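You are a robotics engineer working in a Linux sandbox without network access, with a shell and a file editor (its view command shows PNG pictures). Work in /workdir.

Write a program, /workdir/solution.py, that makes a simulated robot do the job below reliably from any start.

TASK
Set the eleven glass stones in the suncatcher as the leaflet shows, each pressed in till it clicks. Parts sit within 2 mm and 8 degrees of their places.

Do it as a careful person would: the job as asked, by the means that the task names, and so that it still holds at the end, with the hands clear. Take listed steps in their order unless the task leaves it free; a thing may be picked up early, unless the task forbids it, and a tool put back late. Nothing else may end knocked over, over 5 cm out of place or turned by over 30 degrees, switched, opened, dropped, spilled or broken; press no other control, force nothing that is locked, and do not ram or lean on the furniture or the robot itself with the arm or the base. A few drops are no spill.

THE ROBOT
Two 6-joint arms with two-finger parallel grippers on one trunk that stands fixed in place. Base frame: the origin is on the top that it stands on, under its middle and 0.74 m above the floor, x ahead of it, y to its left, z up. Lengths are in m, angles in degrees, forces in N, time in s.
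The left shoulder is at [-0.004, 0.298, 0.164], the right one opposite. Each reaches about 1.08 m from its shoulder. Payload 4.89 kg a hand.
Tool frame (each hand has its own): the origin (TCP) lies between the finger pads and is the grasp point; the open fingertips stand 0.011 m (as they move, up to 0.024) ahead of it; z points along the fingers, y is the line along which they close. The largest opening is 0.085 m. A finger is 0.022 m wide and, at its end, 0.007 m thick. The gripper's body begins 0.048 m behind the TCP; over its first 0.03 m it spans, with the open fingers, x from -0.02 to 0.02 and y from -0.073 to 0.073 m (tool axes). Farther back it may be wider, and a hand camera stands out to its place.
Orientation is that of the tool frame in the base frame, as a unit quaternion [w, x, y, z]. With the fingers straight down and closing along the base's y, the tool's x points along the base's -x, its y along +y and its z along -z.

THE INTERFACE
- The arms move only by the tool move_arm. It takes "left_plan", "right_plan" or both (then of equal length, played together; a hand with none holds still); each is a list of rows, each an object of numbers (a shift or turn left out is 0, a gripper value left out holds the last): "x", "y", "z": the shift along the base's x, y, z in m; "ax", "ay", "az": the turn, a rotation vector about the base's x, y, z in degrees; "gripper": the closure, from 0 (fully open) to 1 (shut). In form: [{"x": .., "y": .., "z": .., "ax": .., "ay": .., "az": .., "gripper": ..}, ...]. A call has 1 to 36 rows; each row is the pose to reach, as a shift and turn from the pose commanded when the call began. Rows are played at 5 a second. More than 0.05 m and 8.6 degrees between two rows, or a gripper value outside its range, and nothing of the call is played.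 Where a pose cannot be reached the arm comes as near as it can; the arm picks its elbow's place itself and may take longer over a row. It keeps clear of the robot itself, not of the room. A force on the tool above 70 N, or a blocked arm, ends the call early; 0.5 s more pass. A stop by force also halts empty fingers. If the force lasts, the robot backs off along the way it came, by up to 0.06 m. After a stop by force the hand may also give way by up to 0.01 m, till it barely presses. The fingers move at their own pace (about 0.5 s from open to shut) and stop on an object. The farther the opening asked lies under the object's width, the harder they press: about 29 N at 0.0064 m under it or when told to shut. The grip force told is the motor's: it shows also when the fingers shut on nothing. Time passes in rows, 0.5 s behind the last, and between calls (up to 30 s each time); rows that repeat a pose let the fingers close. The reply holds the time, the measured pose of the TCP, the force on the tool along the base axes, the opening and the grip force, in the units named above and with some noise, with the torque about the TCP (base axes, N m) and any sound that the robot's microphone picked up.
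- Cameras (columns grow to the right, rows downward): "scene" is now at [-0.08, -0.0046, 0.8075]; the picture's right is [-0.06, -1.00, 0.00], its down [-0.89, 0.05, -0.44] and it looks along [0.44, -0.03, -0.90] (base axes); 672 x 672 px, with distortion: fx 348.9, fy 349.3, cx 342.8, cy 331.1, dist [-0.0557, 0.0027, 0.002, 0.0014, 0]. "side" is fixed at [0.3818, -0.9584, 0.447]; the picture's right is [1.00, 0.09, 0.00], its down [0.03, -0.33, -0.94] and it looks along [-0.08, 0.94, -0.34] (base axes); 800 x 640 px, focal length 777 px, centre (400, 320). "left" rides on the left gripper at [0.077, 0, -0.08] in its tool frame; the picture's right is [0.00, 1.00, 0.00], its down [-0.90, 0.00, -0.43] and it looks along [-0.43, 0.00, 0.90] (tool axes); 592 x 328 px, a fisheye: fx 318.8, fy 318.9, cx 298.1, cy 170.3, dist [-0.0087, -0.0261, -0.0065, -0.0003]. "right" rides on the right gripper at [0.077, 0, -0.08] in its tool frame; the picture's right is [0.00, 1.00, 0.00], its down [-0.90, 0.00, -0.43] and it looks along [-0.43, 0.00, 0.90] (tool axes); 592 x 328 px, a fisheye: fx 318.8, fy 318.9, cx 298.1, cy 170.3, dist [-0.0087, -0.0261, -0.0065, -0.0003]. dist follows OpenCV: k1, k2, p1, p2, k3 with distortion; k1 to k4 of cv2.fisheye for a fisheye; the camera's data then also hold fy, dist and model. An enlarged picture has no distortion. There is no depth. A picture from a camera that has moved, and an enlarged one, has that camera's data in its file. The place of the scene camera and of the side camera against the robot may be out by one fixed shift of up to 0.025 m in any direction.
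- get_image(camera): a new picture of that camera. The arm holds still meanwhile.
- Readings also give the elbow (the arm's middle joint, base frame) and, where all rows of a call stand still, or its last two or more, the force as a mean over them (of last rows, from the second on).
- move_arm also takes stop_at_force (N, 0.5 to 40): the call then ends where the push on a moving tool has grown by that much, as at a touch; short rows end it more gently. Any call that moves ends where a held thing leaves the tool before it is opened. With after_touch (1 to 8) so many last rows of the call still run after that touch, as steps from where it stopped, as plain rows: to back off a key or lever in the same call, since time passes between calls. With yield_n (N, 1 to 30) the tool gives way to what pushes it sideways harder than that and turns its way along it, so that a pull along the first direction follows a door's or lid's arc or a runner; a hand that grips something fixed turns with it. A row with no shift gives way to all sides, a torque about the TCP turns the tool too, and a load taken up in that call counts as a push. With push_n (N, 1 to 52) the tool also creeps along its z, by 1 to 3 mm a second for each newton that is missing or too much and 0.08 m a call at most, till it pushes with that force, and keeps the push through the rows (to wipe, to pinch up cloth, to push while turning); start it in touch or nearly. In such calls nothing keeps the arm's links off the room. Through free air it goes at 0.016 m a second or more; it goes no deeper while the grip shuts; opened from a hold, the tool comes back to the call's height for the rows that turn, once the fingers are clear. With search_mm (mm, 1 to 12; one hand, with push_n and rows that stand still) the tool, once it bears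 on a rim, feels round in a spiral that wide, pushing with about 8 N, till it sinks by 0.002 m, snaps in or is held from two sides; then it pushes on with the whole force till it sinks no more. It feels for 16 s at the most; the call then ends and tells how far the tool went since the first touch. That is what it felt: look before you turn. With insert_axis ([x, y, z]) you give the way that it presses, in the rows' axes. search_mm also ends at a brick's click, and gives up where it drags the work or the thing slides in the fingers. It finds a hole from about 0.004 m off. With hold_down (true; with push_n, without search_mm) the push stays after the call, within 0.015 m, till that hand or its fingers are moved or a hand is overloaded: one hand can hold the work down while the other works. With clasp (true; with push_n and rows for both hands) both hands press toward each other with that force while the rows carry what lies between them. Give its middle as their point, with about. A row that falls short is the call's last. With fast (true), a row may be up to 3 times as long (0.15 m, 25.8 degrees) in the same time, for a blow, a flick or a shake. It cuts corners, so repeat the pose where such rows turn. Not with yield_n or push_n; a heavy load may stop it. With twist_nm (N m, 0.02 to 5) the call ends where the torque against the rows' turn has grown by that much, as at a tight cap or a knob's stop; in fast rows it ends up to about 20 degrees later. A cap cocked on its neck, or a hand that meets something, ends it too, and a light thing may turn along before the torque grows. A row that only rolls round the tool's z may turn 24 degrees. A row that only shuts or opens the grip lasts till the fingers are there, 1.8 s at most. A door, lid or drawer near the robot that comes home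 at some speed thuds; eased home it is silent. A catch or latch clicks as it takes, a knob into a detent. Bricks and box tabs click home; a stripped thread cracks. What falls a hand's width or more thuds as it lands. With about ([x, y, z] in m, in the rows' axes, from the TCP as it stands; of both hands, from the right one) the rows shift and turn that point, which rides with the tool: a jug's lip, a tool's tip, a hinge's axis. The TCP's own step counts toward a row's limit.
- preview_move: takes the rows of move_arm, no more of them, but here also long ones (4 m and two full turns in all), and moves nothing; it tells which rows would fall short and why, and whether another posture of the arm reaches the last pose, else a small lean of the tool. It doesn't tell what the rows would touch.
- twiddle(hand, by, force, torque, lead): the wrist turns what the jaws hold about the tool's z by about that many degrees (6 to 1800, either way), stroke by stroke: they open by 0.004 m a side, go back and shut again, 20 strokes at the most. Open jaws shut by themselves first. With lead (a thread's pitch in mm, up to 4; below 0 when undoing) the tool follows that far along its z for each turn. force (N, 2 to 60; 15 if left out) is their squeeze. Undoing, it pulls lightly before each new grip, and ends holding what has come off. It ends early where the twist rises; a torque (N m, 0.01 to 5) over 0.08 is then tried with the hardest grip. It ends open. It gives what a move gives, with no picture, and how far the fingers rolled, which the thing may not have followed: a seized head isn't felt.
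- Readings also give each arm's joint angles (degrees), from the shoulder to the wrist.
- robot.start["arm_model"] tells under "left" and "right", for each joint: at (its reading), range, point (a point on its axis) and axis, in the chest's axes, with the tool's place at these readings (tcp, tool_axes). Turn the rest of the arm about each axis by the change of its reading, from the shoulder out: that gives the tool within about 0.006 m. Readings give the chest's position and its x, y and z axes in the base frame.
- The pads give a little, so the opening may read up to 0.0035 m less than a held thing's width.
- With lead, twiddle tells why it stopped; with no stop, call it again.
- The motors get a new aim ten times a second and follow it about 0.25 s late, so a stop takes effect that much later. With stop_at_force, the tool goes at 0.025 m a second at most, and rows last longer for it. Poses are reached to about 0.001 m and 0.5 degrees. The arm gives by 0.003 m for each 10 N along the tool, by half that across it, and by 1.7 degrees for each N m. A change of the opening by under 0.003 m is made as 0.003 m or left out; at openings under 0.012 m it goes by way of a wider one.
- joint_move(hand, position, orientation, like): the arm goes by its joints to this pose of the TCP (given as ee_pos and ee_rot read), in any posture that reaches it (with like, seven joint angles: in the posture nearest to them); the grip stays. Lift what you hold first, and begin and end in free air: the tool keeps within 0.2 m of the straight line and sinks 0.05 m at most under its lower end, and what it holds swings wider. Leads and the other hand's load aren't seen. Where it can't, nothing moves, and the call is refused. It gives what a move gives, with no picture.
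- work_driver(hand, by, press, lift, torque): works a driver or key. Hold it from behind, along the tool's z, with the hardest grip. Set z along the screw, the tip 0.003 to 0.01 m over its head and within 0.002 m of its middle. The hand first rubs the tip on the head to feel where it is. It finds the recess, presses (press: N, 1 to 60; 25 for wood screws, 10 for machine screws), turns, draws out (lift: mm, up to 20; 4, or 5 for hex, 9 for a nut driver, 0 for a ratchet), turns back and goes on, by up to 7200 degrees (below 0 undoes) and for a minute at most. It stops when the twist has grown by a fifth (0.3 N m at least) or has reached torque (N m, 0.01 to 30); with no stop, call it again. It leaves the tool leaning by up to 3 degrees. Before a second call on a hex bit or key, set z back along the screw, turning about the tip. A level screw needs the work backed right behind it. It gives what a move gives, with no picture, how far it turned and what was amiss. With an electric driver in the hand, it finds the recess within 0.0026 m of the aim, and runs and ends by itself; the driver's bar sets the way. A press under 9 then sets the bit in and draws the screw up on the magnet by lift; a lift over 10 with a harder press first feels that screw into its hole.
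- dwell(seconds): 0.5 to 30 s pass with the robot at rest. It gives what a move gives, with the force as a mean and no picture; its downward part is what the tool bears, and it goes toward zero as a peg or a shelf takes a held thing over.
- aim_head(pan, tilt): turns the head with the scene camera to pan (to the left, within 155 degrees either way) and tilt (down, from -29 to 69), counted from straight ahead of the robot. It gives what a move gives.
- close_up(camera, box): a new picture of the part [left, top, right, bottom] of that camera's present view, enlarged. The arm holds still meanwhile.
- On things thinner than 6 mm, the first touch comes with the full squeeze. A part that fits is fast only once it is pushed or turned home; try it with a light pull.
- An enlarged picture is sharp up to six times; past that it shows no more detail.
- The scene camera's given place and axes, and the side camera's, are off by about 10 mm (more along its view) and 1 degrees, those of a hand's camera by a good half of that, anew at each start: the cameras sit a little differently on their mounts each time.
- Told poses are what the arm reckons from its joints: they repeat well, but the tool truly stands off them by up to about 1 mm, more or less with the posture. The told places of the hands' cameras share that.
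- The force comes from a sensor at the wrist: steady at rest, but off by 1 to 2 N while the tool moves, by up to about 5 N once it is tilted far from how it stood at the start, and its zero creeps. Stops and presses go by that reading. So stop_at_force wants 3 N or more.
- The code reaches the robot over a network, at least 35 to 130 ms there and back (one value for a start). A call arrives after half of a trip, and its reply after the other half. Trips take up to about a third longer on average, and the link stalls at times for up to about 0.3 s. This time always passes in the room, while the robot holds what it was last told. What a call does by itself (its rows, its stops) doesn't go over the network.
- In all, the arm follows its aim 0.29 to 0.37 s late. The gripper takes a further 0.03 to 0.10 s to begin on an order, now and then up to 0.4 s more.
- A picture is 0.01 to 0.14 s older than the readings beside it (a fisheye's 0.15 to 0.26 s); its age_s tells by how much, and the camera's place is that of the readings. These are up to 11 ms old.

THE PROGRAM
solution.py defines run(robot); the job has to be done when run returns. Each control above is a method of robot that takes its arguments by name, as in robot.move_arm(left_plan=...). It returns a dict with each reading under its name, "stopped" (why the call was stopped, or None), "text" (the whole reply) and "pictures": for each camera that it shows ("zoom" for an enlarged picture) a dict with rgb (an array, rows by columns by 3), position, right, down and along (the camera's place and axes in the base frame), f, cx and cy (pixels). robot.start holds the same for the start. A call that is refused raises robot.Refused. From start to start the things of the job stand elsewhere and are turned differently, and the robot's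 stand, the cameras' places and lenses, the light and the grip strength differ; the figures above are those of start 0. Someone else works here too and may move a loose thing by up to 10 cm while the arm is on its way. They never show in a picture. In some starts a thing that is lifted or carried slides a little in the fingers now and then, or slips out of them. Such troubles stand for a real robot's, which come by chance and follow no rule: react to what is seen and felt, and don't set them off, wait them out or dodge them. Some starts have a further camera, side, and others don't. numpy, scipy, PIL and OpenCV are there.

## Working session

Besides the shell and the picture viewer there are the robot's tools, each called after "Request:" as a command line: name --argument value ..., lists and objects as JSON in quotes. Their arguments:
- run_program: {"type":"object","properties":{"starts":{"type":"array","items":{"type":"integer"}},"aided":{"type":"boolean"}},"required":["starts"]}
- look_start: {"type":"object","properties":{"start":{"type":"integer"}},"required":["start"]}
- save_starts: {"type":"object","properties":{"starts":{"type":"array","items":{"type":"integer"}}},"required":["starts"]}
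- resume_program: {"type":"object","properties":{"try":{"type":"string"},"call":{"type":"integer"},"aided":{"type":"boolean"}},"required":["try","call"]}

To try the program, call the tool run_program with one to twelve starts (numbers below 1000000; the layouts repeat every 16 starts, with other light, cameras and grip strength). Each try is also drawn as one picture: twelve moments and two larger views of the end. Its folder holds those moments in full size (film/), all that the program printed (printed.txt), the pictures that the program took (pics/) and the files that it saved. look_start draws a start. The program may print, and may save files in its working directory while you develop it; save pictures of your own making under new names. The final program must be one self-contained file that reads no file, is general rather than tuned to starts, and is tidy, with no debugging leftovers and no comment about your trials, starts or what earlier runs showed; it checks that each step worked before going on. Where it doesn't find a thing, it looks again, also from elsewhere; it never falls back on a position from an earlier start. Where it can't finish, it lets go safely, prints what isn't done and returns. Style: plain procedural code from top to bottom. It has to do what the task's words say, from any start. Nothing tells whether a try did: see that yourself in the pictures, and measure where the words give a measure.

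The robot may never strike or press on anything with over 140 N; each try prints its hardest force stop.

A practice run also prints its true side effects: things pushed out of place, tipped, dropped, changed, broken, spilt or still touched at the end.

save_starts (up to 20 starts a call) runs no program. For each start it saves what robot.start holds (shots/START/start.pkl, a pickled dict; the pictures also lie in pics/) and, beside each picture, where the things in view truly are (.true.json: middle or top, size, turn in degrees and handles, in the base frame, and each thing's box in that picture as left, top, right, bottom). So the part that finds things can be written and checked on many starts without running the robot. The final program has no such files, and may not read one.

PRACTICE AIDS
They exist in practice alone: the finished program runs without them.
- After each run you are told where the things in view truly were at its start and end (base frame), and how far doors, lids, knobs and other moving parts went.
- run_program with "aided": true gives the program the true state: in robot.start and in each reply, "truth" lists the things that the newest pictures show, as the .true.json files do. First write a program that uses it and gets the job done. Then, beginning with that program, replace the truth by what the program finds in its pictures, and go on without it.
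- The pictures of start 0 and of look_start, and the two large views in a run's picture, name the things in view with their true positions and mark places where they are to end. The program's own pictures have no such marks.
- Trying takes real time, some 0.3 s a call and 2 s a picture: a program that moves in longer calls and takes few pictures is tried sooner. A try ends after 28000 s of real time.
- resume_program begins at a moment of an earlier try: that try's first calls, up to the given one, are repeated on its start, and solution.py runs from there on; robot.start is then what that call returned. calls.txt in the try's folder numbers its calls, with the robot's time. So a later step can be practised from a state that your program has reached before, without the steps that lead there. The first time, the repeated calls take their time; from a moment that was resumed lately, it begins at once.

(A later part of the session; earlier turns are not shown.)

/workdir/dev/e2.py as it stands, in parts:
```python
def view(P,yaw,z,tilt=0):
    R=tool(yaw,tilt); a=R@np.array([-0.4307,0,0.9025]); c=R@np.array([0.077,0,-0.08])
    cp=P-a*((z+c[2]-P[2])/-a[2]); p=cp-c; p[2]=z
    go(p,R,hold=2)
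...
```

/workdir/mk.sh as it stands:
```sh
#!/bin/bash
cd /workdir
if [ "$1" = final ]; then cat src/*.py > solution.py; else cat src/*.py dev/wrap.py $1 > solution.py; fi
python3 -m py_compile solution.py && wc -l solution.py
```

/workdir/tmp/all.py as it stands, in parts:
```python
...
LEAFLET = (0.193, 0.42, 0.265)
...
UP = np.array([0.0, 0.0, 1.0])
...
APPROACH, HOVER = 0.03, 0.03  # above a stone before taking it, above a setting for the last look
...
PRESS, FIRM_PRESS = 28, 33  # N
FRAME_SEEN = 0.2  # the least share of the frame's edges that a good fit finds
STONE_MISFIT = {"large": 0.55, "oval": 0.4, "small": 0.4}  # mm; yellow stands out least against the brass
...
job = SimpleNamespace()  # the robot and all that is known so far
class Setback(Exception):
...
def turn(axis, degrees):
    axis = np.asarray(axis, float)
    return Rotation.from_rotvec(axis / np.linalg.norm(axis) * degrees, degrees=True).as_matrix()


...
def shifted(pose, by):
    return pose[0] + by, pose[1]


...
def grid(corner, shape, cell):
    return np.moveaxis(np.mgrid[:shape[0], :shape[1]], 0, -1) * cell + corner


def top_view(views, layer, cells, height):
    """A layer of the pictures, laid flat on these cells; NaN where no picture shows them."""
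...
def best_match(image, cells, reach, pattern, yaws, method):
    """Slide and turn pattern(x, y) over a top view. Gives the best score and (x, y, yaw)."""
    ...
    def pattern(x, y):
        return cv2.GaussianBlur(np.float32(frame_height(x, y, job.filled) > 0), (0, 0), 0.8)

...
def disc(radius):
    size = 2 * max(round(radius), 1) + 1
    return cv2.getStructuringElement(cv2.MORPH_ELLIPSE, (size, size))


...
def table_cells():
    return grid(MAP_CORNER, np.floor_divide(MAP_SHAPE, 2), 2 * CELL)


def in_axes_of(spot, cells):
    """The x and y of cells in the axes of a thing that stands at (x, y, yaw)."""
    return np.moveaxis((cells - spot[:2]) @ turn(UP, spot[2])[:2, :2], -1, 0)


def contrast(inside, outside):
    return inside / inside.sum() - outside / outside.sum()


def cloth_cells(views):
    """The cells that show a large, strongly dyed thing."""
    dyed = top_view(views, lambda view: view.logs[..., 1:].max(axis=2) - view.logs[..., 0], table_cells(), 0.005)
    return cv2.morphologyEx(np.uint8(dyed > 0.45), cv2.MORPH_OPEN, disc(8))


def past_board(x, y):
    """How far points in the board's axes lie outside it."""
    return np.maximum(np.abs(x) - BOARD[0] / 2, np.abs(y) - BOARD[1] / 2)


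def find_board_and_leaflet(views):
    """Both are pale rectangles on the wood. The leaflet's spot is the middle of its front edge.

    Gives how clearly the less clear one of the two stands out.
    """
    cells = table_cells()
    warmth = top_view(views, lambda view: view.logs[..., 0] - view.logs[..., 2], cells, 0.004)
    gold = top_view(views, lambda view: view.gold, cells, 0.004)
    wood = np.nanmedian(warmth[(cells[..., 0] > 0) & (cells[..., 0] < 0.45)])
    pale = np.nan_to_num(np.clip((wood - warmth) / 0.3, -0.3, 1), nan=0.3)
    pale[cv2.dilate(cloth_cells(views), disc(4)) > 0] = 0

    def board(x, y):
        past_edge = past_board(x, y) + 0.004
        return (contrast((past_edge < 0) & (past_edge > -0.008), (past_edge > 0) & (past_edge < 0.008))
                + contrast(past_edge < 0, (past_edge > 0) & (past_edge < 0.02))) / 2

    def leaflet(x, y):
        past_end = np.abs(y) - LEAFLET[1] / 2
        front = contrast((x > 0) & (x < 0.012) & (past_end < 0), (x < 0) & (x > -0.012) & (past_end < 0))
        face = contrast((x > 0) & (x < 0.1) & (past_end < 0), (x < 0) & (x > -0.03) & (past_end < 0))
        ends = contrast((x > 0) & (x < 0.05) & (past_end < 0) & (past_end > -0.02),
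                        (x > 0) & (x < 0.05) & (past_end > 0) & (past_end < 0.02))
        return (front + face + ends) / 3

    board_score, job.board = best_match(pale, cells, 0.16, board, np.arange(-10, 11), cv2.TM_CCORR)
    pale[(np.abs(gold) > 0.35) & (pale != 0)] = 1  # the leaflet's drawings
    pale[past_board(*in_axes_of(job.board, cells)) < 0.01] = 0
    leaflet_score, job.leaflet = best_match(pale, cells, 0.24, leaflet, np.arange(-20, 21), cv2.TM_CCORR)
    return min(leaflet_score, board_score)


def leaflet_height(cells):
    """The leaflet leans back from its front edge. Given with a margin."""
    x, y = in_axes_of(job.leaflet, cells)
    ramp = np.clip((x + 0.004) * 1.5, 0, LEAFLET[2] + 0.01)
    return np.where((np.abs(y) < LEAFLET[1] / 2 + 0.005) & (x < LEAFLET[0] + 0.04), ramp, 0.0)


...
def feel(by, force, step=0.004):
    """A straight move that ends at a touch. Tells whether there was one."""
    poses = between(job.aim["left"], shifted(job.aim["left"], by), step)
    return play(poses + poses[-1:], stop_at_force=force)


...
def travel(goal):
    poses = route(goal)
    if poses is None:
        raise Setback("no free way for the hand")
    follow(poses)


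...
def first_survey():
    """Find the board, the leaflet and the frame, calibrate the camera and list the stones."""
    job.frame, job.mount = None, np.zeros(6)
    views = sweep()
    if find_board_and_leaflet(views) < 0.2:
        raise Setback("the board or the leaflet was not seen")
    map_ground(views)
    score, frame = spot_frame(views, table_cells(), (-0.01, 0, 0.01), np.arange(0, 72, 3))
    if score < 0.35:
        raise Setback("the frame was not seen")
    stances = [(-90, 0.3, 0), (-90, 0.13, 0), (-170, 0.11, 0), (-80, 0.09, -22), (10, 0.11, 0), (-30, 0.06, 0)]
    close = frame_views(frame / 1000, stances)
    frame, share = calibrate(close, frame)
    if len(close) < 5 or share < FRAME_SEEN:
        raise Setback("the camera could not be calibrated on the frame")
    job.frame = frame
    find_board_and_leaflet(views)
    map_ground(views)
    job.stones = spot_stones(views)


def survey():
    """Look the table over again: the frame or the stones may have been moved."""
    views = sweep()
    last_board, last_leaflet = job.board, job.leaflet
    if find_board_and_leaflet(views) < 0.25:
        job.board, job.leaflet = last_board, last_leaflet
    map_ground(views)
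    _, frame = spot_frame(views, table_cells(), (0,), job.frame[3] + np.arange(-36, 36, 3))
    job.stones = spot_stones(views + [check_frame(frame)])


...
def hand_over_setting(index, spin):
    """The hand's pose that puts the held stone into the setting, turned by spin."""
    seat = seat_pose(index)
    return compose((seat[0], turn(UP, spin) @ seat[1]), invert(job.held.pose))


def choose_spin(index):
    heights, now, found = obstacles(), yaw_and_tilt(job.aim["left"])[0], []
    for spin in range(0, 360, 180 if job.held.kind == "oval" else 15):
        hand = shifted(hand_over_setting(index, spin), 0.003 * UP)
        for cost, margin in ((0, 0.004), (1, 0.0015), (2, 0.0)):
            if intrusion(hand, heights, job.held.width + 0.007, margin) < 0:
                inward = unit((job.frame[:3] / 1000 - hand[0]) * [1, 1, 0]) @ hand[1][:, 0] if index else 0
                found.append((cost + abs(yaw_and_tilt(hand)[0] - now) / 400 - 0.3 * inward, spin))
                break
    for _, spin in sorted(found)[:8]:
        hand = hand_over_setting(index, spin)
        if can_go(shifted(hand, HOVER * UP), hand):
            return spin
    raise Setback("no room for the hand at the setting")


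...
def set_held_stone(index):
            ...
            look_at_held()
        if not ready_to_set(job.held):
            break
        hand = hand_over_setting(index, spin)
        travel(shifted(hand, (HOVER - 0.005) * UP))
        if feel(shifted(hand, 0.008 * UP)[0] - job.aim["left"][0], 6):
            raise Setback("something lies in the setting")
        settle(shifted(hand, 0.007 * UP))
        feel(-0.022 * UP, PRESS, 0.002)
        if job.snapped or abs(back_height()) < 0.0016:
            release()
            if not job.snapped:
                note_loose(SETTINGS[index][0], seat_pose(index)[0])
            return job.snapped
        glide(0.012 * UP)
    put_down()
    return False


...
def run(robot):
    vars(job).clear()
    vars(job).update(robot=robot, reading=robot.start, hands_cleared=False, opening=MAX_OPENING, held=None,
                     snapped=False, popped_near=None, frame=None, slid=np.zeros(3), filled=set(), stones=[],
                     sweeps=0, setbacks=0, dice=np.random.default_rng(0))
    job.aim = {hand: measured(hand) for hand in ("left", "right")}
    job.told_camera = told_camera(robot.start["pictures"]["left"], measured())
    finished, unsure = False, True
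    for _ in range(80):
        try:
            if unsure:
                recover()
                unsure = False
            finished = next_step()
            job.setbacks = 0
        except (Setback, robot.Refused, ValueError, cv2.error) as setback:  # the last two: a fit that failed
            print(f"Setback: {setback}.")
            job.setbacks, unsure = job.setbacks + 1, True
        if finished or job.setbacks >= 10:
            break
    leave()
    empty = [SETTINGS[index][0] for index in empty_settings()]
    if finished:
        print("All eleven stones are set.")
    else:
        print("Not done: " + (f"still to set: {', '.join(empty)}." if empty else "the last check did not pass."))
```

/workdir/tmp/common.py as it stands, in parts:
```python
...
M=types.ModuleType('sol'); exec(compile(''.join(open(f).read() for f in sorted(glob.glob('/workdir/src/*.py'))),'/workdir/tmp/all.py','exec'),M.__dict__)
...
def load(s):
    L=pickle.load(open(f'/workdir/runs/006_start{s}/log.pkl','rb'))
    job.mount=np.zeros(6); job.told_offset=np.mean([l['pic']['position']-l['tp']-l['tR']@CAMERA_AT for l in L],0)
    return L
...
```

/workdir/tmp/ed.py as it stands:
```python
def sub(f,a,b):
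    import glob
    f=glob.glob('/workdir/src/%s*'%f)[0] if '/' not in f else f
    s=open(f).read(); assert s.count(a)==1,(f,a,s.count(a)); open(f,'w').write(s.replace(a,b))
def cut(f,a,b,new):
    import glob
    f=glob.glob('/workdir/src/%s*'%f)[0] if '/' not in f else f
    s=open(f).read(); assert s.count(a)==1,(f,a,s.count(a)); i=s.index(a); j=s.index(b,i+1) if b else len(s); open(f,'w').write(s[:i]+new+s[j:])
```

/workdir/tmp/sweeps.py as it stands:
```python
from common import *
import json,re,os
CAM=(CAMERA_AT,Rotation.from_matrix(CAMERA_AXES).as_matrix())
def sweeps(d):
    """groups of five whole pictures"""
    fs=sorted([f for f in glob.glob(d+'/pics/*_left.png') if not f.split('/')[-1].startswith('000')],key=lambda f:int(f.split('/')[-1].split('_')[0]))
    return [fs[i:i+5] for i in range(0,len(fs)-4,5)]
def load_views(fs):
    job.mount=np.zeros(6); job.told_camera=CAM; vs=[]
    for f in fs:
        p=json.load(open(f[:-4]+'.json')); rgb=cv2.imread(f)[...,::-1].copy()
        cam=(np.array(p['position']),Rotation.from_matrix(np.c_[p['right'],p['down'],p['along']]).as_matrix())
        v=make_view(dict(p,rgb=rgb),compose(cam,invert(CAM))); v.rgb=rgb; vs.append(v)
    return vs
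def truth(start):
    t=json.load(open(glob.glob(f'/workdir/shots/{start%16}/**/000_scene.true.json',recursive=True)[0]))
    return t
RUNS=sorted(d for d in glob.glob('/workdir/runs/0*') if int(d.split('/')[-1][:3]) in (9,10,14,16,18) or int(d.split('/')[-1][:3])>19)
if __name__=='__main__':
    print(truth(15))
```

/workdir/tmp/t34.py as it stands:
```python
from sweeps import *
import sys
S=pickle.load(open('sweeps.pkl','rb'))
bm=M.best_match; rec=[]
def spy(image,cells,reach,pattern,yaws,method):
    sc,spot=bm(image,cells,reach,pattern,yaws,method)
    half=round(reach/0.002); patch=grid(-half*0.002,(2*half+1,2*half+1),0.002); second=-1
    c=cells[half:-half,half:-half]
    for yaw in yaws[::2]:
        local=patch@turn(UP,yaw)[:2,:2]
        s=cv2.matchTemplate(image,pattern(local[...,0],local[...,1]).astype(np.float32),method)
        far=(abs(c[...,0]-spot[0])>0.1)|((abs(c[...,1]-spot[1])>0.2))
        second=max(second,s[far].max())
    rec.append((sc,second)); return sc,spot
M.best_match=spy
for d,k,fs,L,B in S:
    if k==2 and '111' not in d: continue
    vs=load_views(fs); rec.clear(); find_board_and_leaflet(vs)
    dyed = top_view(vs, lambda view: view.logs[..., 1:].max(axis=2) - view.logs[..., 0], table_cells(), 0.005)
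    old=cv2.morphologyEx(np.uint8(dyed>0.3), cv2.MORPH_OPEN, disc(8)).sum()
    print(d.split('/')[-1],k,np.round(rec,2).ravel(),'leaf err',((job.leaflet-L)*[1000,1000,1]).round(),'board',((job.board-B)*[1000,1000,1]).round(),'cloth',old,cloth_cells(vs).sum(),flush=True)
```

```bash
cd /workdir/tmp && cat > e3.py <<'E'
from ed import *
sub('50','''    """The cells that show a large, strongly dyed thing."""
    dyed = top_view(views, lambda view: view.logs[..., 1:].max(axis=2) - view.logs[..., 0], table_cells(), 0.005)
    return cv2.morphologyEx(np.uint8(dyed > 0.45), cv2.MORPH_OPEN, disc(8))''','''    """The cells that show a large green or blue thing."""
    dyed = top_view(views, lambda view: view.logs[..., 1] - view.logs[..., 0], table_cells(), 0.005)
    return cv2.morphologyEx(np.uint8(dyed > 0.22), cv2.MORPH_OPEN, disc(8))''')
sub('50','''    pale = np.nan_to_num(np.clip((wood - warmth) / 0.3, -0.3, 1), nan=0.3)
    pale[cv2.dilate(cloth_cells(views), disc(4)) > 0] = 0
''','''    pale = np.nan_to_num(np.clip((wood - warmth) / 0.3, -0.3, 1))
    cloth = cv2.dilate(cloth_cells(views), disc(4)) > 0
''')
sub('50','''best_match(pale, cells, 0.16, board, np.arange(-10, 11), cv2.TM_CCORR)
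    pale[(np.abs(gold) > 0.35) & (pale != 0)] = 1  # the leaflet's drawings
    pale[past_board(*in_axes_of(job.board, cells)) < 0.01] = 0
''','''best_match(pale * ~cloth, cells, 0.16, board, np.arange(-10, 11), cv2.TM_CCORR)
    pale[np.abs(gold) > 0.35] = 1  # the leaflet's drawings
    pale[cloth | (cells[..., 0] < job.board[0]) | (past_board(*in_axes_of(job.board, cells)) < 0.01)] = 0
''')
sub('50','''The leaflet's spot is the middle of its front edge.

    Gives how''','''The leaflet stands further back.

    Its spot is the middle of its front edge. Gives how''')
E
python3 e3.py
python3 - <<'E'
s=open('t34.py').read()
s=s.replace("rec.append((sc,second)); return","rec.append((sc,second)); return")
s=s.replace("'cloth',old,cloth_cells(vs).sum(),","'cloth',old,cloth_cells(vs).sum(),'board G-R %.2f %.2f'%tuple(np.nanpercentile(top_view(vs, lambda view: view.logs[..., 1] - view.logs[..., 0], table_cells(), 0.005)[past_board(*in_axes_of(job.board, table_cells()))<-0.01],[50,85])),")
s=s.replace("if k==2 and '111' not in d: continue","if k>0 and '111' not in d and '21' not in d and '37' not in d and '44' not in d: continue")
open('t34.py','w').write(s)
E
time python3 t34.py
```

```text
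009_start0 0 [0.96 0.54 1.1  0.38] leaf err [ 7. -3.  0.] board [-2.  0.  0.] cloth 2849 2906 board G-R -0.06 -0.06
009_start11 0 [1.01 0.52 1.04 0.44] leaf err [ 4. -2. -1.] board [0. 0. 0.] cloth 4975 3475 board G-R 0.04 0.06
009_start2 0 [0.86 0.38 0.68 0.25] leaf err [ 7. 12.  0.] board [0. 0. 0.] cloth 6853 5924 board G-R 0.05 0.05
009_start3 0 [0.92 0.47 0.88 0.37] leaf err [1. 7. 0.] board [0. 0. 0.] cloth 5754 5790 board G-R -0.01 -0.00
010_start14 0 [0.89 0.52 1.06 0.49] leaf err [0. 4. 0.] board [0. 0. 0.] cloth 3181 3233 board G-R -0.02 -0.01
010_start3 0 [0.91 0.47 0.88 0.38] leaf err [1. 7. 0.] board [0. 0. 0.] cloth 5677 5715 board G-R -0.01 -0.00
010_start4 0 [0.9  0.5  0.86 0.41] leaf err [ 2. -4.  0.] board [0. 0. 0.] cloth 6761 5674 board G-R -0.01 0.00
010_start7 0 [0.96 0.34 0.63 0.34] leaf err [ 2. -5.  0.] board [0. 0. 0.] cloth 4234 3356 board G-R 0.03 0.04
014_start14 0 [0.9  0.52 1.06 0.49] leaf err [0. 4. 0.] board [0. 0. 0.] cloth 3177 3236 board G-R -0.02 -0.01
014_start17 0 [0.91 0.5  1.01 0.42] leaf err [-2. -8.  0.] board [0. 0. 0.] cloth 5158 3097 board G-R 0.12 0.12
014_start19 0 [0.88 0.57 1.14 0.45] leaf err [9. 3. 1.] board [0. 0. 0.] cloth 6770 5449 board G-R 0.04 0.05
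014_start20 0 [0.93 0.53 1.06 0.39] leaf err [10. -2.  0.] board [0. 0. 0.] cloth 5814 5648 board G-R -0.01 -0.01
014_start21 0 [0.99 0.51 0.89 0.37] leaf err [3. 6. 0.] board [0. 0. 0.] cloth 2042 840 board G-R -0.07 -0.02
014_start21 1 [1.   0.45 0.87 0.36] leaf err [3. 8. 0.] board [-2.  0.  0.] cloth 0 0 board G-R -0.06 -0.01
014_start22 0 [0.94 0.54 1.08 0.41] leaf err [ -8. -12.   0.] board [0. 0. 0.] cloth 3097 2892 board G-R 0.04 0.06
014_start24 0 [0.68 0.33 0.7  0.25] leaf err [ 4. -3.  0.] board [0. 0. 0.] cloth 3516 3282 board G-R 0.03 0.04
014_start25 0 [0.87 0.52 1.05 0.4 ] leaf err [-2. -2.  0.] board [0. 0. 0.] cloth 3364 3196 board G-R 0.02 0.03
014_start26 0 [0.92 0.52 1.09 0.38] leaf err [4. 1. 0.] board [0. 0. 0.] cloth 3276 3179 board G-R 0.02 0.03
014_start28 0 [0.87 0.37 0.62 0.25] leaf err [2. 4. 0.] board [-2.  0.  0.] cloth 4308 3318 board G-R 0.04 0.05
014_start29 0 [0.89 0.47 1.02 0.36] leaf err [-2.  3.  0.] board [0. 0. 0.] cloth 6473 5801 board G-R 0.04 0.05
014_start31 0 [0.93 0.4  0.92 0.37] leaf err [-9.  1.  0.] board [0. 0. 0.] cloth 6725 5765 board G-R 0.03 0.06
016_start32 0 [0.86 0.47 0.89 0.29] leaf err [-9.  7.  0.] board [0. 0. 0.] cloth 4733 3488 board G-R 0.06 0.07
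016_start33 0 [0.89 0.35 0.69 0.36] leaf err [-6. -2.  0.] board [0. 0. 0.] cloth 4446 3385 board G-R 0.05 0.06
016_start34 0 [0.96 0.46 0.92 0.35] leaf err [-3.  6.  0.] board [0. 0. 0.] cloth 6915 5713 board G-R -0.01 0.00
016_start37 0 [0.77 0.4  0.67 0.31] leaf err [ 5. -2.  0.] board [0. 0. 0.] cloth 1061 453 board G-R 0.01 0.02
016_start37 1 [0.67 0.32 0.65 0.32] leaf err [7. 4. 0.] board [0. 0. 0.] cloth 552 0 board G-R -0.00 0.00
016_start37 2 [0.78 0.42 0.64 0.35] leaf err [5. 8. 0.] board [0. 0. 0.] cloth 1050 0 board G-R 0.00 0.02
016_start38 0 [0.94 0.41 0.73 0.43] leaf err [0. 6. 0.] board [0. 0. 0.] cloth 4442 3523 board G-R 0.07 0.08
016_start39 0 [0.96 0.5  1.06 0.42] leaf err [-10. -13.   0.] board [0. 0. 0.] cloth 4069 3219 board G-R 0.05 0.07
016_start43 0 [0.93 0.52 1.04 0.4 ] leaf err [-4. -4. -1.] board [0. 0. 0.] cloth 4277 3190 board G-R 0.05 0.06
016_start44 0 [0.87 0.58 1.11 0.39] leaf err [ 2.  0. -1.] board [0. 0. 0.] cloth 3002 3042 board G-R -0.10 -0.06
016_start44 1 [0.83 0.54 1.11 0.45] leaf err [2. 2. 0.] board [0. 0. 0.] cloth 386 400 board G-R -0.10 -0.07
016_start44 2 [0.93 0.47 0.99 0.42] leaf err [ 2.  6. -1.] board [0. 0. 0.] cloth 2868 2757 board G-R -0.10 -0.08
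018_start100 0 [0.91 0.35 0.65 0.31] leaf err [-2. -6.  0.] board [-2.  0.  0.] cloth 6646 5661 board G-R 0.04 0.04
018_start101 0 [0.79 0.52 1.   0.36] leaf err [ 3. -8.  0.] board [0. 0. 0.] cloth 1624 431 board G-R 0.06 0.07
018_start102 0 [0.98 0.52 1.08 0.42] leaf err [-6. -0.  0.] board [0. 0. 0.] cloth 3201 3239 board G-R -0.03 -0.01
018_start103 0 [1.   0.53 1.   0.38] leaf err [-2. -5.  0.] board [-2.  0.  0.] cloth 4679 3312 board G-R -0.00 0.01
018_start104 0 [0.63 0.3  0.57 0.19] leaf err [ 0. -3.  0.] board [-2.  0.  0.] cloth 4352 3299 board G-R 0.03 0.06
018_start105 0 [0.8  0.55 1.01 0.36] leaf err [-8. -4.  0.] board [0. 0. 0.] cloth 4511 3260 board G-R 0.05 0.06
018_start106 0 [0.87 0.37 0.63 0.23] leaf err [-6.  3.  0.] board [0. 0. 0.] cloth 4398 3337 board G-R 0.08 0.09
018_start107 0 [1.   0.54 1.03 0.4 ] leaf err [10.  0. -1.] board [0. 0. 0.] cloth 3423 3477 board G-R 0.05 0.06
018_start108 0 [0.78 0.42 0.7  0.29] leaf err [ 2. -2.  0.] board [0. 0. 0.] cloth 3123 2984 board G-R 0.00 0.01
018_start109 0 [0.8  0.55 1.05 0.38] leaf err [ 6. -3.  0.] board [0. 0. 0.] cloth 6874 5400 board G-R 0.05 0.06
018_start110 0 [0.93 0.5  1.06 0.38] leaf err [ 0. -6.  0.] board [2. 0. 0.] cloth 4150 2805 board G-R 0.07 0.08
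018_start111 0 [0.73 0.24 0.37 0.33] leaf err [ 5. -3.  0.] board [0. 0. 0.] cloth 6913 5705 board G-R 0.03 0.04
018_start111 1 [0.69 0.21 0.38 0.31] leaf err [ 5. -5.  0.] board [0. 0. 0.] cloth 4317 3422 board G-R 0.03 0.04
018_start111 2 [0.76 0.24 0.43 0.31] leaf err [ 5. -3.  0.] board [0. 0. 0.] cloth 6268 5036 board G-R 0.03 0.04
real	0m59.086s
user	0m56.661s
sys	0m2.612s
```

```bash
cd /workdir/tmp && cat > t35.py <<'E'
from sweeps import *
S=pickle.load(open('sweeps.pkl','rb'))
bm=M.best_match; rec=[]
def spy(image,cells,reach,pattern,yaws,method):
    sc,spot=bm(image,cells,reach,pattern,yaws,method)
    half=round(reach/0.002); patch=grid(-half*0.002,(2*half+1,2*half+1),0.002); second=(-1,)
    c=cells[half:-half,half:-half]
    for yaw in yaws[::2]:
        local=patch@turn(UP,yaw)[:2,:2]
        s=cv2.matchTemplate(image,pattern(local[...,0],local[...,1]).astype(np.float32),method)
        far=(abs(c[...,0]-spot[0])>0.1)|((abs(c[...,1]-spot[1])>0.2))
        k=np.argmax(s[far]); second=max(second,(s[far][k],*c[far][k],yaw))
    rec.append((sc,second,image.copy())); return sc,spot
M.best_match=spy
ims=[]
for d,k,fs,L,B in S:
    if k or not any(x in d for x in ('start111','start101','start37')): continue
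    vs=load_views(fs); rec.clear(); find_board_and_leaflet(vs); print(d,[r[:2] for r in rec])
    cells=table_cells()
    rgb=np.nan_to_num(np.dstack([top_view(vs,lambda v:v.rgb[...,c].astype(np.float32),cells,0.004) for c in range(3)]))[...,::-1].astype(np.uint8).copy()
    cs=cv2.findContours(cloth_cells(vs),cv2.RETR_EXTERNAL,cv2.CHAIN_APPROX_NONE)[0]; cv2.drawContours(rgb,cs,-1,(0,0,255),1)
    ims.append(np.hstack([rgb[::-1,::-1],np.dstack([(rec[1][2]+0.3)/1.3*255]*3)[::-1,::-1].astype(np.uint8)])[:340])
cv2.imwrite('v.png',np.vstack(ims))
E
python3 t35.py
```

```text
/workdir/runs/016_start37 [(np.float32(0.76674074), (np.float32(0.40145427), np.float64(0.524), np.float64(-0.04400000000000004), np.int64(0))), (np.float32(0.67315006), (np.float32(0.30697858), np.float64(0.536), np.float64(0.04400000000000004), np.int64(2)))]
/workdir/runs/018_start101 [(np.float32(0.79360116), (np.float32(0.52465445), np.float64(0.522), np.float64(-0.04400000000000004), np.int64(0))), (np.float32(0.9957723), (np.float32(0.35587916), np.float64(0.43200000000000005), np.float64(-0.16000000000000003), np.int64(0)))]
/workdir/runs/018_start111 [(np.float32(0.7299629), (np.float32(0.23778093), np.float64(0.06), np.float64(-0.316), np.int64(0))), (np.float32(0.37342682), (np.float32(0.32841784), np.float64(0.4760000000000001), np.float64(-0.08399999999999996), np.int64(0)))]
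```

View /workdir/tmp/v.png

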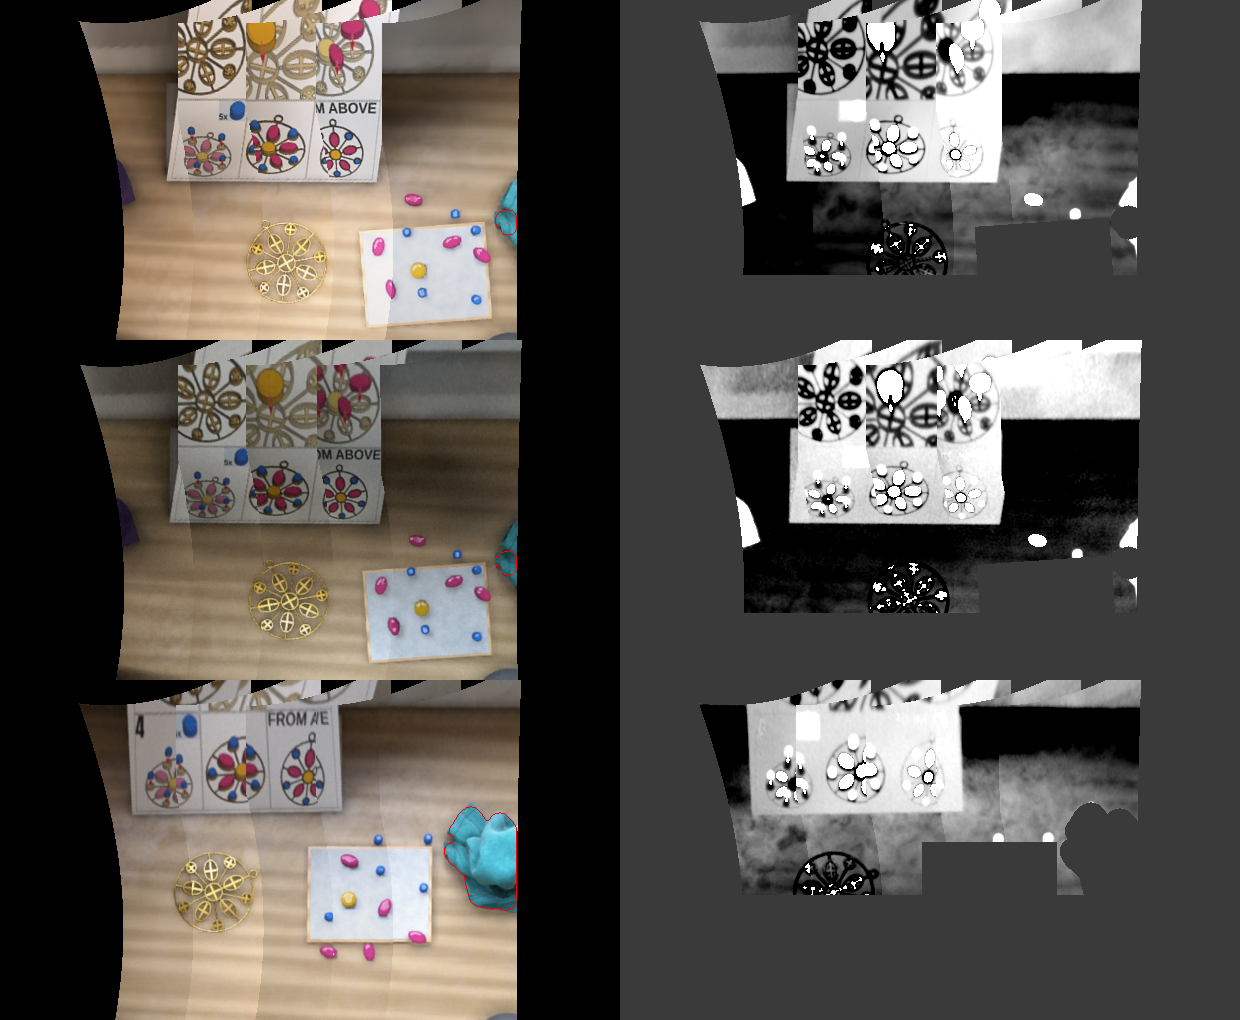

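```bash
cd /workdir/tmp && cat > e4.py <<'E'
from ed import *
cut('50','def cloth_cells(views):','def past_board','''def cloth_cells(views):
    """The cells that show a large green, blue or purple thing."""
    dyed = top_view(views, lambda view: np.diff(view.logs).max(axis=2), table_cells(), 0.005)
    return cv2.morphologyEx(np.uint8(dyed > 0.24), cv2.MORPH_OPEN, disc(8))


''')
cut('50','def find_board_and_leaflet(views):','def leaflet_height','''def find_board_and_leaflet(views):
    """Both are pale rectangles on the wood, with sharper edges than any sheen of the light has.

    The leaflet's spot is the middle of its front edge. Gives how clearly the fainter one stands out.
    """
    cells = table_cells()
    warmth = top_view(views, lambda view: view.logs[..., 0] - view.logs[..., 2], cells, 0.004)
    wood = np.nanmedian(warmth[(cells[..., 0] > 0) & (cells[..., 0] < 0.45)])
    pale = np.nan_to_num(np.clip((wood - warmth) / 0.3, -0.3, 1.3))
    cloth = cv2.dilate(cloth_cells(views), disc(4)) > 0

    def board(x, y):
        past_edge = past_board(x, y) + 0.004
        return (contrast((past_edge < 0) & (past_edge > -0.008), (past_edge > 0) & (past_edge < 0.008))
                + contrast(past_edge < 0, (past_edge > 0) & (past_edge < 0.02))) / 2

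    def leaflet(x, y):
        past_end = np.abs(y) - LEAFLET[1] / 2
        front = contrast((x > 0) & (x < 0.012) & (past_end < 0), (x < 0) & (x > -0.012) & (past_end < 0))
        ends = contrast((x > 0) & (x < 0.05) & (past_end < 0) & (past_end > -0.02),
                        (x > 0) & (x < 0.05) & (past_end > 0) & (past_end < 0.02))
        return (3 * front + ends) / 4

    board_score, job.board = best_match(pale * ~cloth, cells, 0.16, board, np.arange(-10, 11), cv2.TM_CCORR)
    sharp = pale - cv2.GaussianBlur(pale, (0, 0), 12)
    sharp[cloth | (cells[..., 0] < job.board[0]) | (past_board(*in_axes_of(job.board, cells)) < 0.02)] = 0
    leaflet_score, job.leaflet = best_match(sharp, cells, 0.24, leaflet, np.arange(-20, 21), cv2.TM_CCORR)
    return min(leaflet_score, board_score)


''')
E
python3 e4.py; sed -i 's/view.logs\[..., 1\] - view.logs\[..., 0\], table/np.diff(view.logs).max(axis=2), table/' t34.py; python3 t34.py
```

```text
009_start0 0 [1.08 0.62 1.01 0.45] leaf err [ 7. -3.  0.] board [-2.  0.  0.] cloth 2849 2887 board G-R -0.06 -0.05
009_start11 0 [1.22 0.6  0.93 0.43] leaf err [ 4. -2. -1.] board [0. 0. 0.] cloth 4975 4851 board G-R 0.05 0.08
009_start2 0 [0.96 0.4  0.56 0.28] leaf err [ 7. 10.  0.] board [0. 0. 0.] cloth 6853 6092 board G-R 0.05 0.06
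009_start3 0 [1.11 0.47 0.72 0.35] leaf err [1. 7. 0.] board [0. 0. 0.] cloth 5754 5780 board G-R 0.06 0.07
010_start14 0 [1.05 0.54 0.87 0.39] leaf err [0. 4. 0.] board [0. 0. 0.] cloth 3181 3226 board G-R -0.01 0.00
010_start3 0 [1.11 0.47 0.71 0.35] leaf err [1. 7. 0.] board [0. 0. 0.] cloth 5677 5697 board G-R 0.06 0.07
010_start4 0 [1.03 0.53 0.67 0.37] leaf err [ 2. -4.  0.] board [0. 0. 0.] cloth 6761 6526 board G-R 0.01 0.04
010_start7 0 [1.15 0.34 0.48 0.21] leaf err [ 2. -5.  0.] board [0. 0. 0.] cloth 4234 3634 board G-R 0.06 0.07
014_start14 0 [1.06 0.53 0.87 0.4 ] leaf err [0. 4. 0.] board [0. 0. 0.] cloth 3177 3232 board G-R -0.01 0.00
014_start17 0 [1.12 0.5  0.8  0.35] leaf err [-2. -8.  0.] board [0. 0. 0.] cloth 5158 4147 board G-R 0.12 0.13
014_start19 0 [1.03 0.58 0.94 0.42] leaf err [9. 3. 1.] board [0. 0. 0.] cloth 6770 6544 board G-R 0.06 0.07
014_start20 0 [1.12 0.56 0.91 0.41] leaf err [10. -2.  0.] board [0. 0. 0.] cloth 5814 5639 board G-R 0.00 0.01
014_start21 0 [1.15 0.62 0.98 0.43] leaf err [3. 4. 0.] board [0. 0. 0.] cloth 2042 2008 board G-R -0.02 0.04
014_start21 1 [1.18 0.56 0.94 0.46] leaf err [3. 6. 0.] board [-2.  0.  0.] cloth 0 1284 board G-R -0.02 0.04
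014_start22 0 [1.15 0.56 0.92 0.39] leaf err [ -6. -12.   0.] board [0. 0. 0.] cloth 3097 3261 board G-R 0.05 0.06
014_start24 0 [0.81 0.35 0.59 0.31] leaf err [ 4. -3.  0.] board [0. 0. 0.] cloth 3516 3525 board G-R 0.04 0.06
014_start25 0 [1.06 0.53 0.86 0.38] leaf err [-2. -2.  0.] board [0. 0. 0.] cloth 3364 3364 board G-R 0.06 0.07
014_start26 0 [1.08 0.54 0.9  0.41] leaf err [4. 1. 0.] board [0. 0. 0.] cloth 3276 3165 board G-R 0.04 0.06
014_start28 0 [0.96 0.37 0.48 0.21] leaf err [2. 6. 0.] board [-2.  0.  0.] cloth 4308 3451 board G-R 0.05 0.06
014_start29 0 [0.99 0.48 0.86 0.4 ] leaf err [-2.  3.  0.] board [0. 0. 0.] cloth 6473 5789 board G-R 0.04 0.05
014_start31 0 [1.03 0.41 0.71 0.34] leaf err [-9.  1.  0.] board [0. 0. 0.] cloth 6725 6549 board G-R 0.03 0.07
016_start32 0 [0.97 0.48 0.71 0.32] leaf err [-9.  7.  0.] board [-2.  0.  0.] cloth 4733 4500 board G-R 0.06 0.07
016_start33 0 [0.96 0.37 0.56 0.26] leaf err [-6. -0.  0.] board [0. 0. 0.] cloth 4446 3377 board G-R 0.06 0.07
016_start34 0 [1.14 0.56 0.93 0.47] leaf err [-3.  6.  0.] board [0. 0. 0.] cloth 6915 6802 board G-R 0.03 0.05
016_start37 0 [0.89 0.42 0.56 0.28] leaf err [ 7. -2.  0.] board [0. 0. 0.] cloth 1061 666 board G-R 0.03 0.04
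016_start37 1 [0.69 0.33 0.54 0.29] leaf err [7. 4. 0.] board [0. 0. 0.] cloth 552 1400 board G-R 0.00 0.00
016_start37 2 [0.91 0.43 0.55 0.29] leaf err [5. 6. 0.] board [0. 0. 0.] cloth 1050 778 board G-R 0.01 0.06
016_start38 0 [1.06 0.42 0.58 0.34] leaf err [2. 4. 0.] board [0. 0. 0.] cloth 4442 3747 board G-R 0.07 0.08
016_start39 0 [1.21 0.53 0.9  0.38] leaf err [-10. -13.   0.] board [0. 0. 0.] cloth 4069 3618 board G-R 0.06 0.07
016_start43 0 [1.1  0.58 0.9  0.42] leaf err [-4. -4. -1.] board [0. 0. 0.] cloth 4277 3734 board G-R 0.05 0.06
016_start44 0 [1.08 0.6  0.93 0.4 ] leaf err [ 2.  0. -1.] board [0. 0. 0.] cloth 3002 3040 board G-R -0.05 -0.04
016_start44 1 [1.06 0.58 0.96 0.45] leaf err [ 2.  2. -1.] board [0. 0. 0.] cloth 386 400 board G-R -0.05 -0.04
016_start44 2 [1.15 0.5  0.85 0.38] leaf err [ 2.  6. -1.] board [0. 0. 0.] cloth 2868 2982 board G-R -0.05 -0.04
018_start100 0 [0.93 0.38 0.5  0.26] leaf err [-2. -6.  0.] board [-2.  0.  0.] cloth 6646 5652 board G-R 0.04 0.05
018_start101 0 [0.97 0.53 0.81 0.37] leaf err [ 3. -8.  0.] board [0. 0. 0.] cloth 1624 765 board G-R 0.07 0.08
018_start102 0 [1.15 0.52 0.89 0.4 ] leaf err [-6. -0.  0.] board [0. 0. 0.] cloth 3201 3525 board G-R 0.01 0.03
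018_start103 0 [1.13 0.59 0.91 0.4 ] leaf err [ 0. -7.  0.] board [-2.  0. -1.] cloth 4679 3307 board G-R -0.00 0.01
018_start104 0 [0.66 0.35 0.46 0.22] leaf err [ 0. -3.  0.] board [-2.  0.  0.] cloth 4352 4125 board G-R 0.04 0.07
018_start105 0 [0.96 0.55 0.85 0.39] leaf err [-8. -4.  0.] board [0. 0. 0.] cloth 4511 4190 board G-R 0.06 0.08
018_start106 0 [1.05 0.38 0.51 0.25] leaf err [-4.  3.  0.] board [0. 0. 0.] cloth 4398 3328 board G-R 0.08 0.09
018_start107 0 [1.24 0.62 0.93 0.43] leaf err [10. -2.  0.] board [0. 0. 0.] cloth 3423 3472 board G-R 0.06 0.07
018_start108 0 [0.8  0.42 0.55 0.26] leaf err [2. 0. 0.] board [0. 0. 0.] cloth 3123 2964 board G-R 0.00 0.02
018_start109 0 [0.87 0.56 0.87 0.38] leaf err [ 6. -3.  0.] board [0. 2. 0.] cloth 6874 6508 board G-R 0.08 0.10
018_start110 0 [1.1  0.51 0.83 0.39] leaf err [ 0. -6.  0.] board [2. 0. 0.] cloth 4150 2967 board G-R 0.07 0.09
018_start111 0 [0.85 0.29 0.26 0.14] leaf err [ 5. -3.  0.] board [0. 0. 0.] cloth 6913 6929 board G-R 0.04 0.07
018_start111 1 [0.77 0.22 0.27 0.14] leaf err [ 5. -5.  0.] board [0. 0. 0.] cloth 4317 4241 board G-R 0.04 0.07
018_start111 2 [0.87 0.26 0.33 0.18] leaf err [ 5. -3.  0.] board [0. 0. 0.] cloth 6268 6162 board G-R 0.04 0.07
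```

```bash
cd /workdir/tmp && cat > e5.py <<'E'
from ed import *
sub('70','if find_board_and_leaflet(views) < 0.2:','if find_board_and_leaflet(views) < PALE_SEEN:')
sub('70','if find_board_and_leaflet(views) < 0.25:','if find_board_and_leaflet(views) < PALE_SEEN:')
sub('10','FRAME_SEEN = 0.2 ','PALE_SEEN = 0.12  # the least contrast of the board and the leaflet against the table\nFRAME_SEEN = 0.2 ')
sub('90','''        hand = hand_over_setting(index, spin)
        travel(shifted(hand, (HOVER - 0.005) * UP))
''','''        hand = hand_over_setting(index, spin)
        if job.misses >= 2:  # the aim may be a little off: try round about it
            hand = shifted(hand, 0.001 * turn(UP, 137 * job.misses)[:, 0])
        travel(shifted(hand, (HOVER - 0.005) * UP))
''')
sub('90','''        feel(-0.022 * UP, PRESS, 0.002)
''','''        feel(-0.022 * UP, PRESS, 0.002)
        job.misses = 0 if job.snapped else job.misses + 1
''')
sub('90','sweeps=0, setbacks=0,','sweeps=0, misses=0, setbacks=0,')
E
python3 e5.py; cd ..; ./mk.sh
```

```text
1613 solution.py
```

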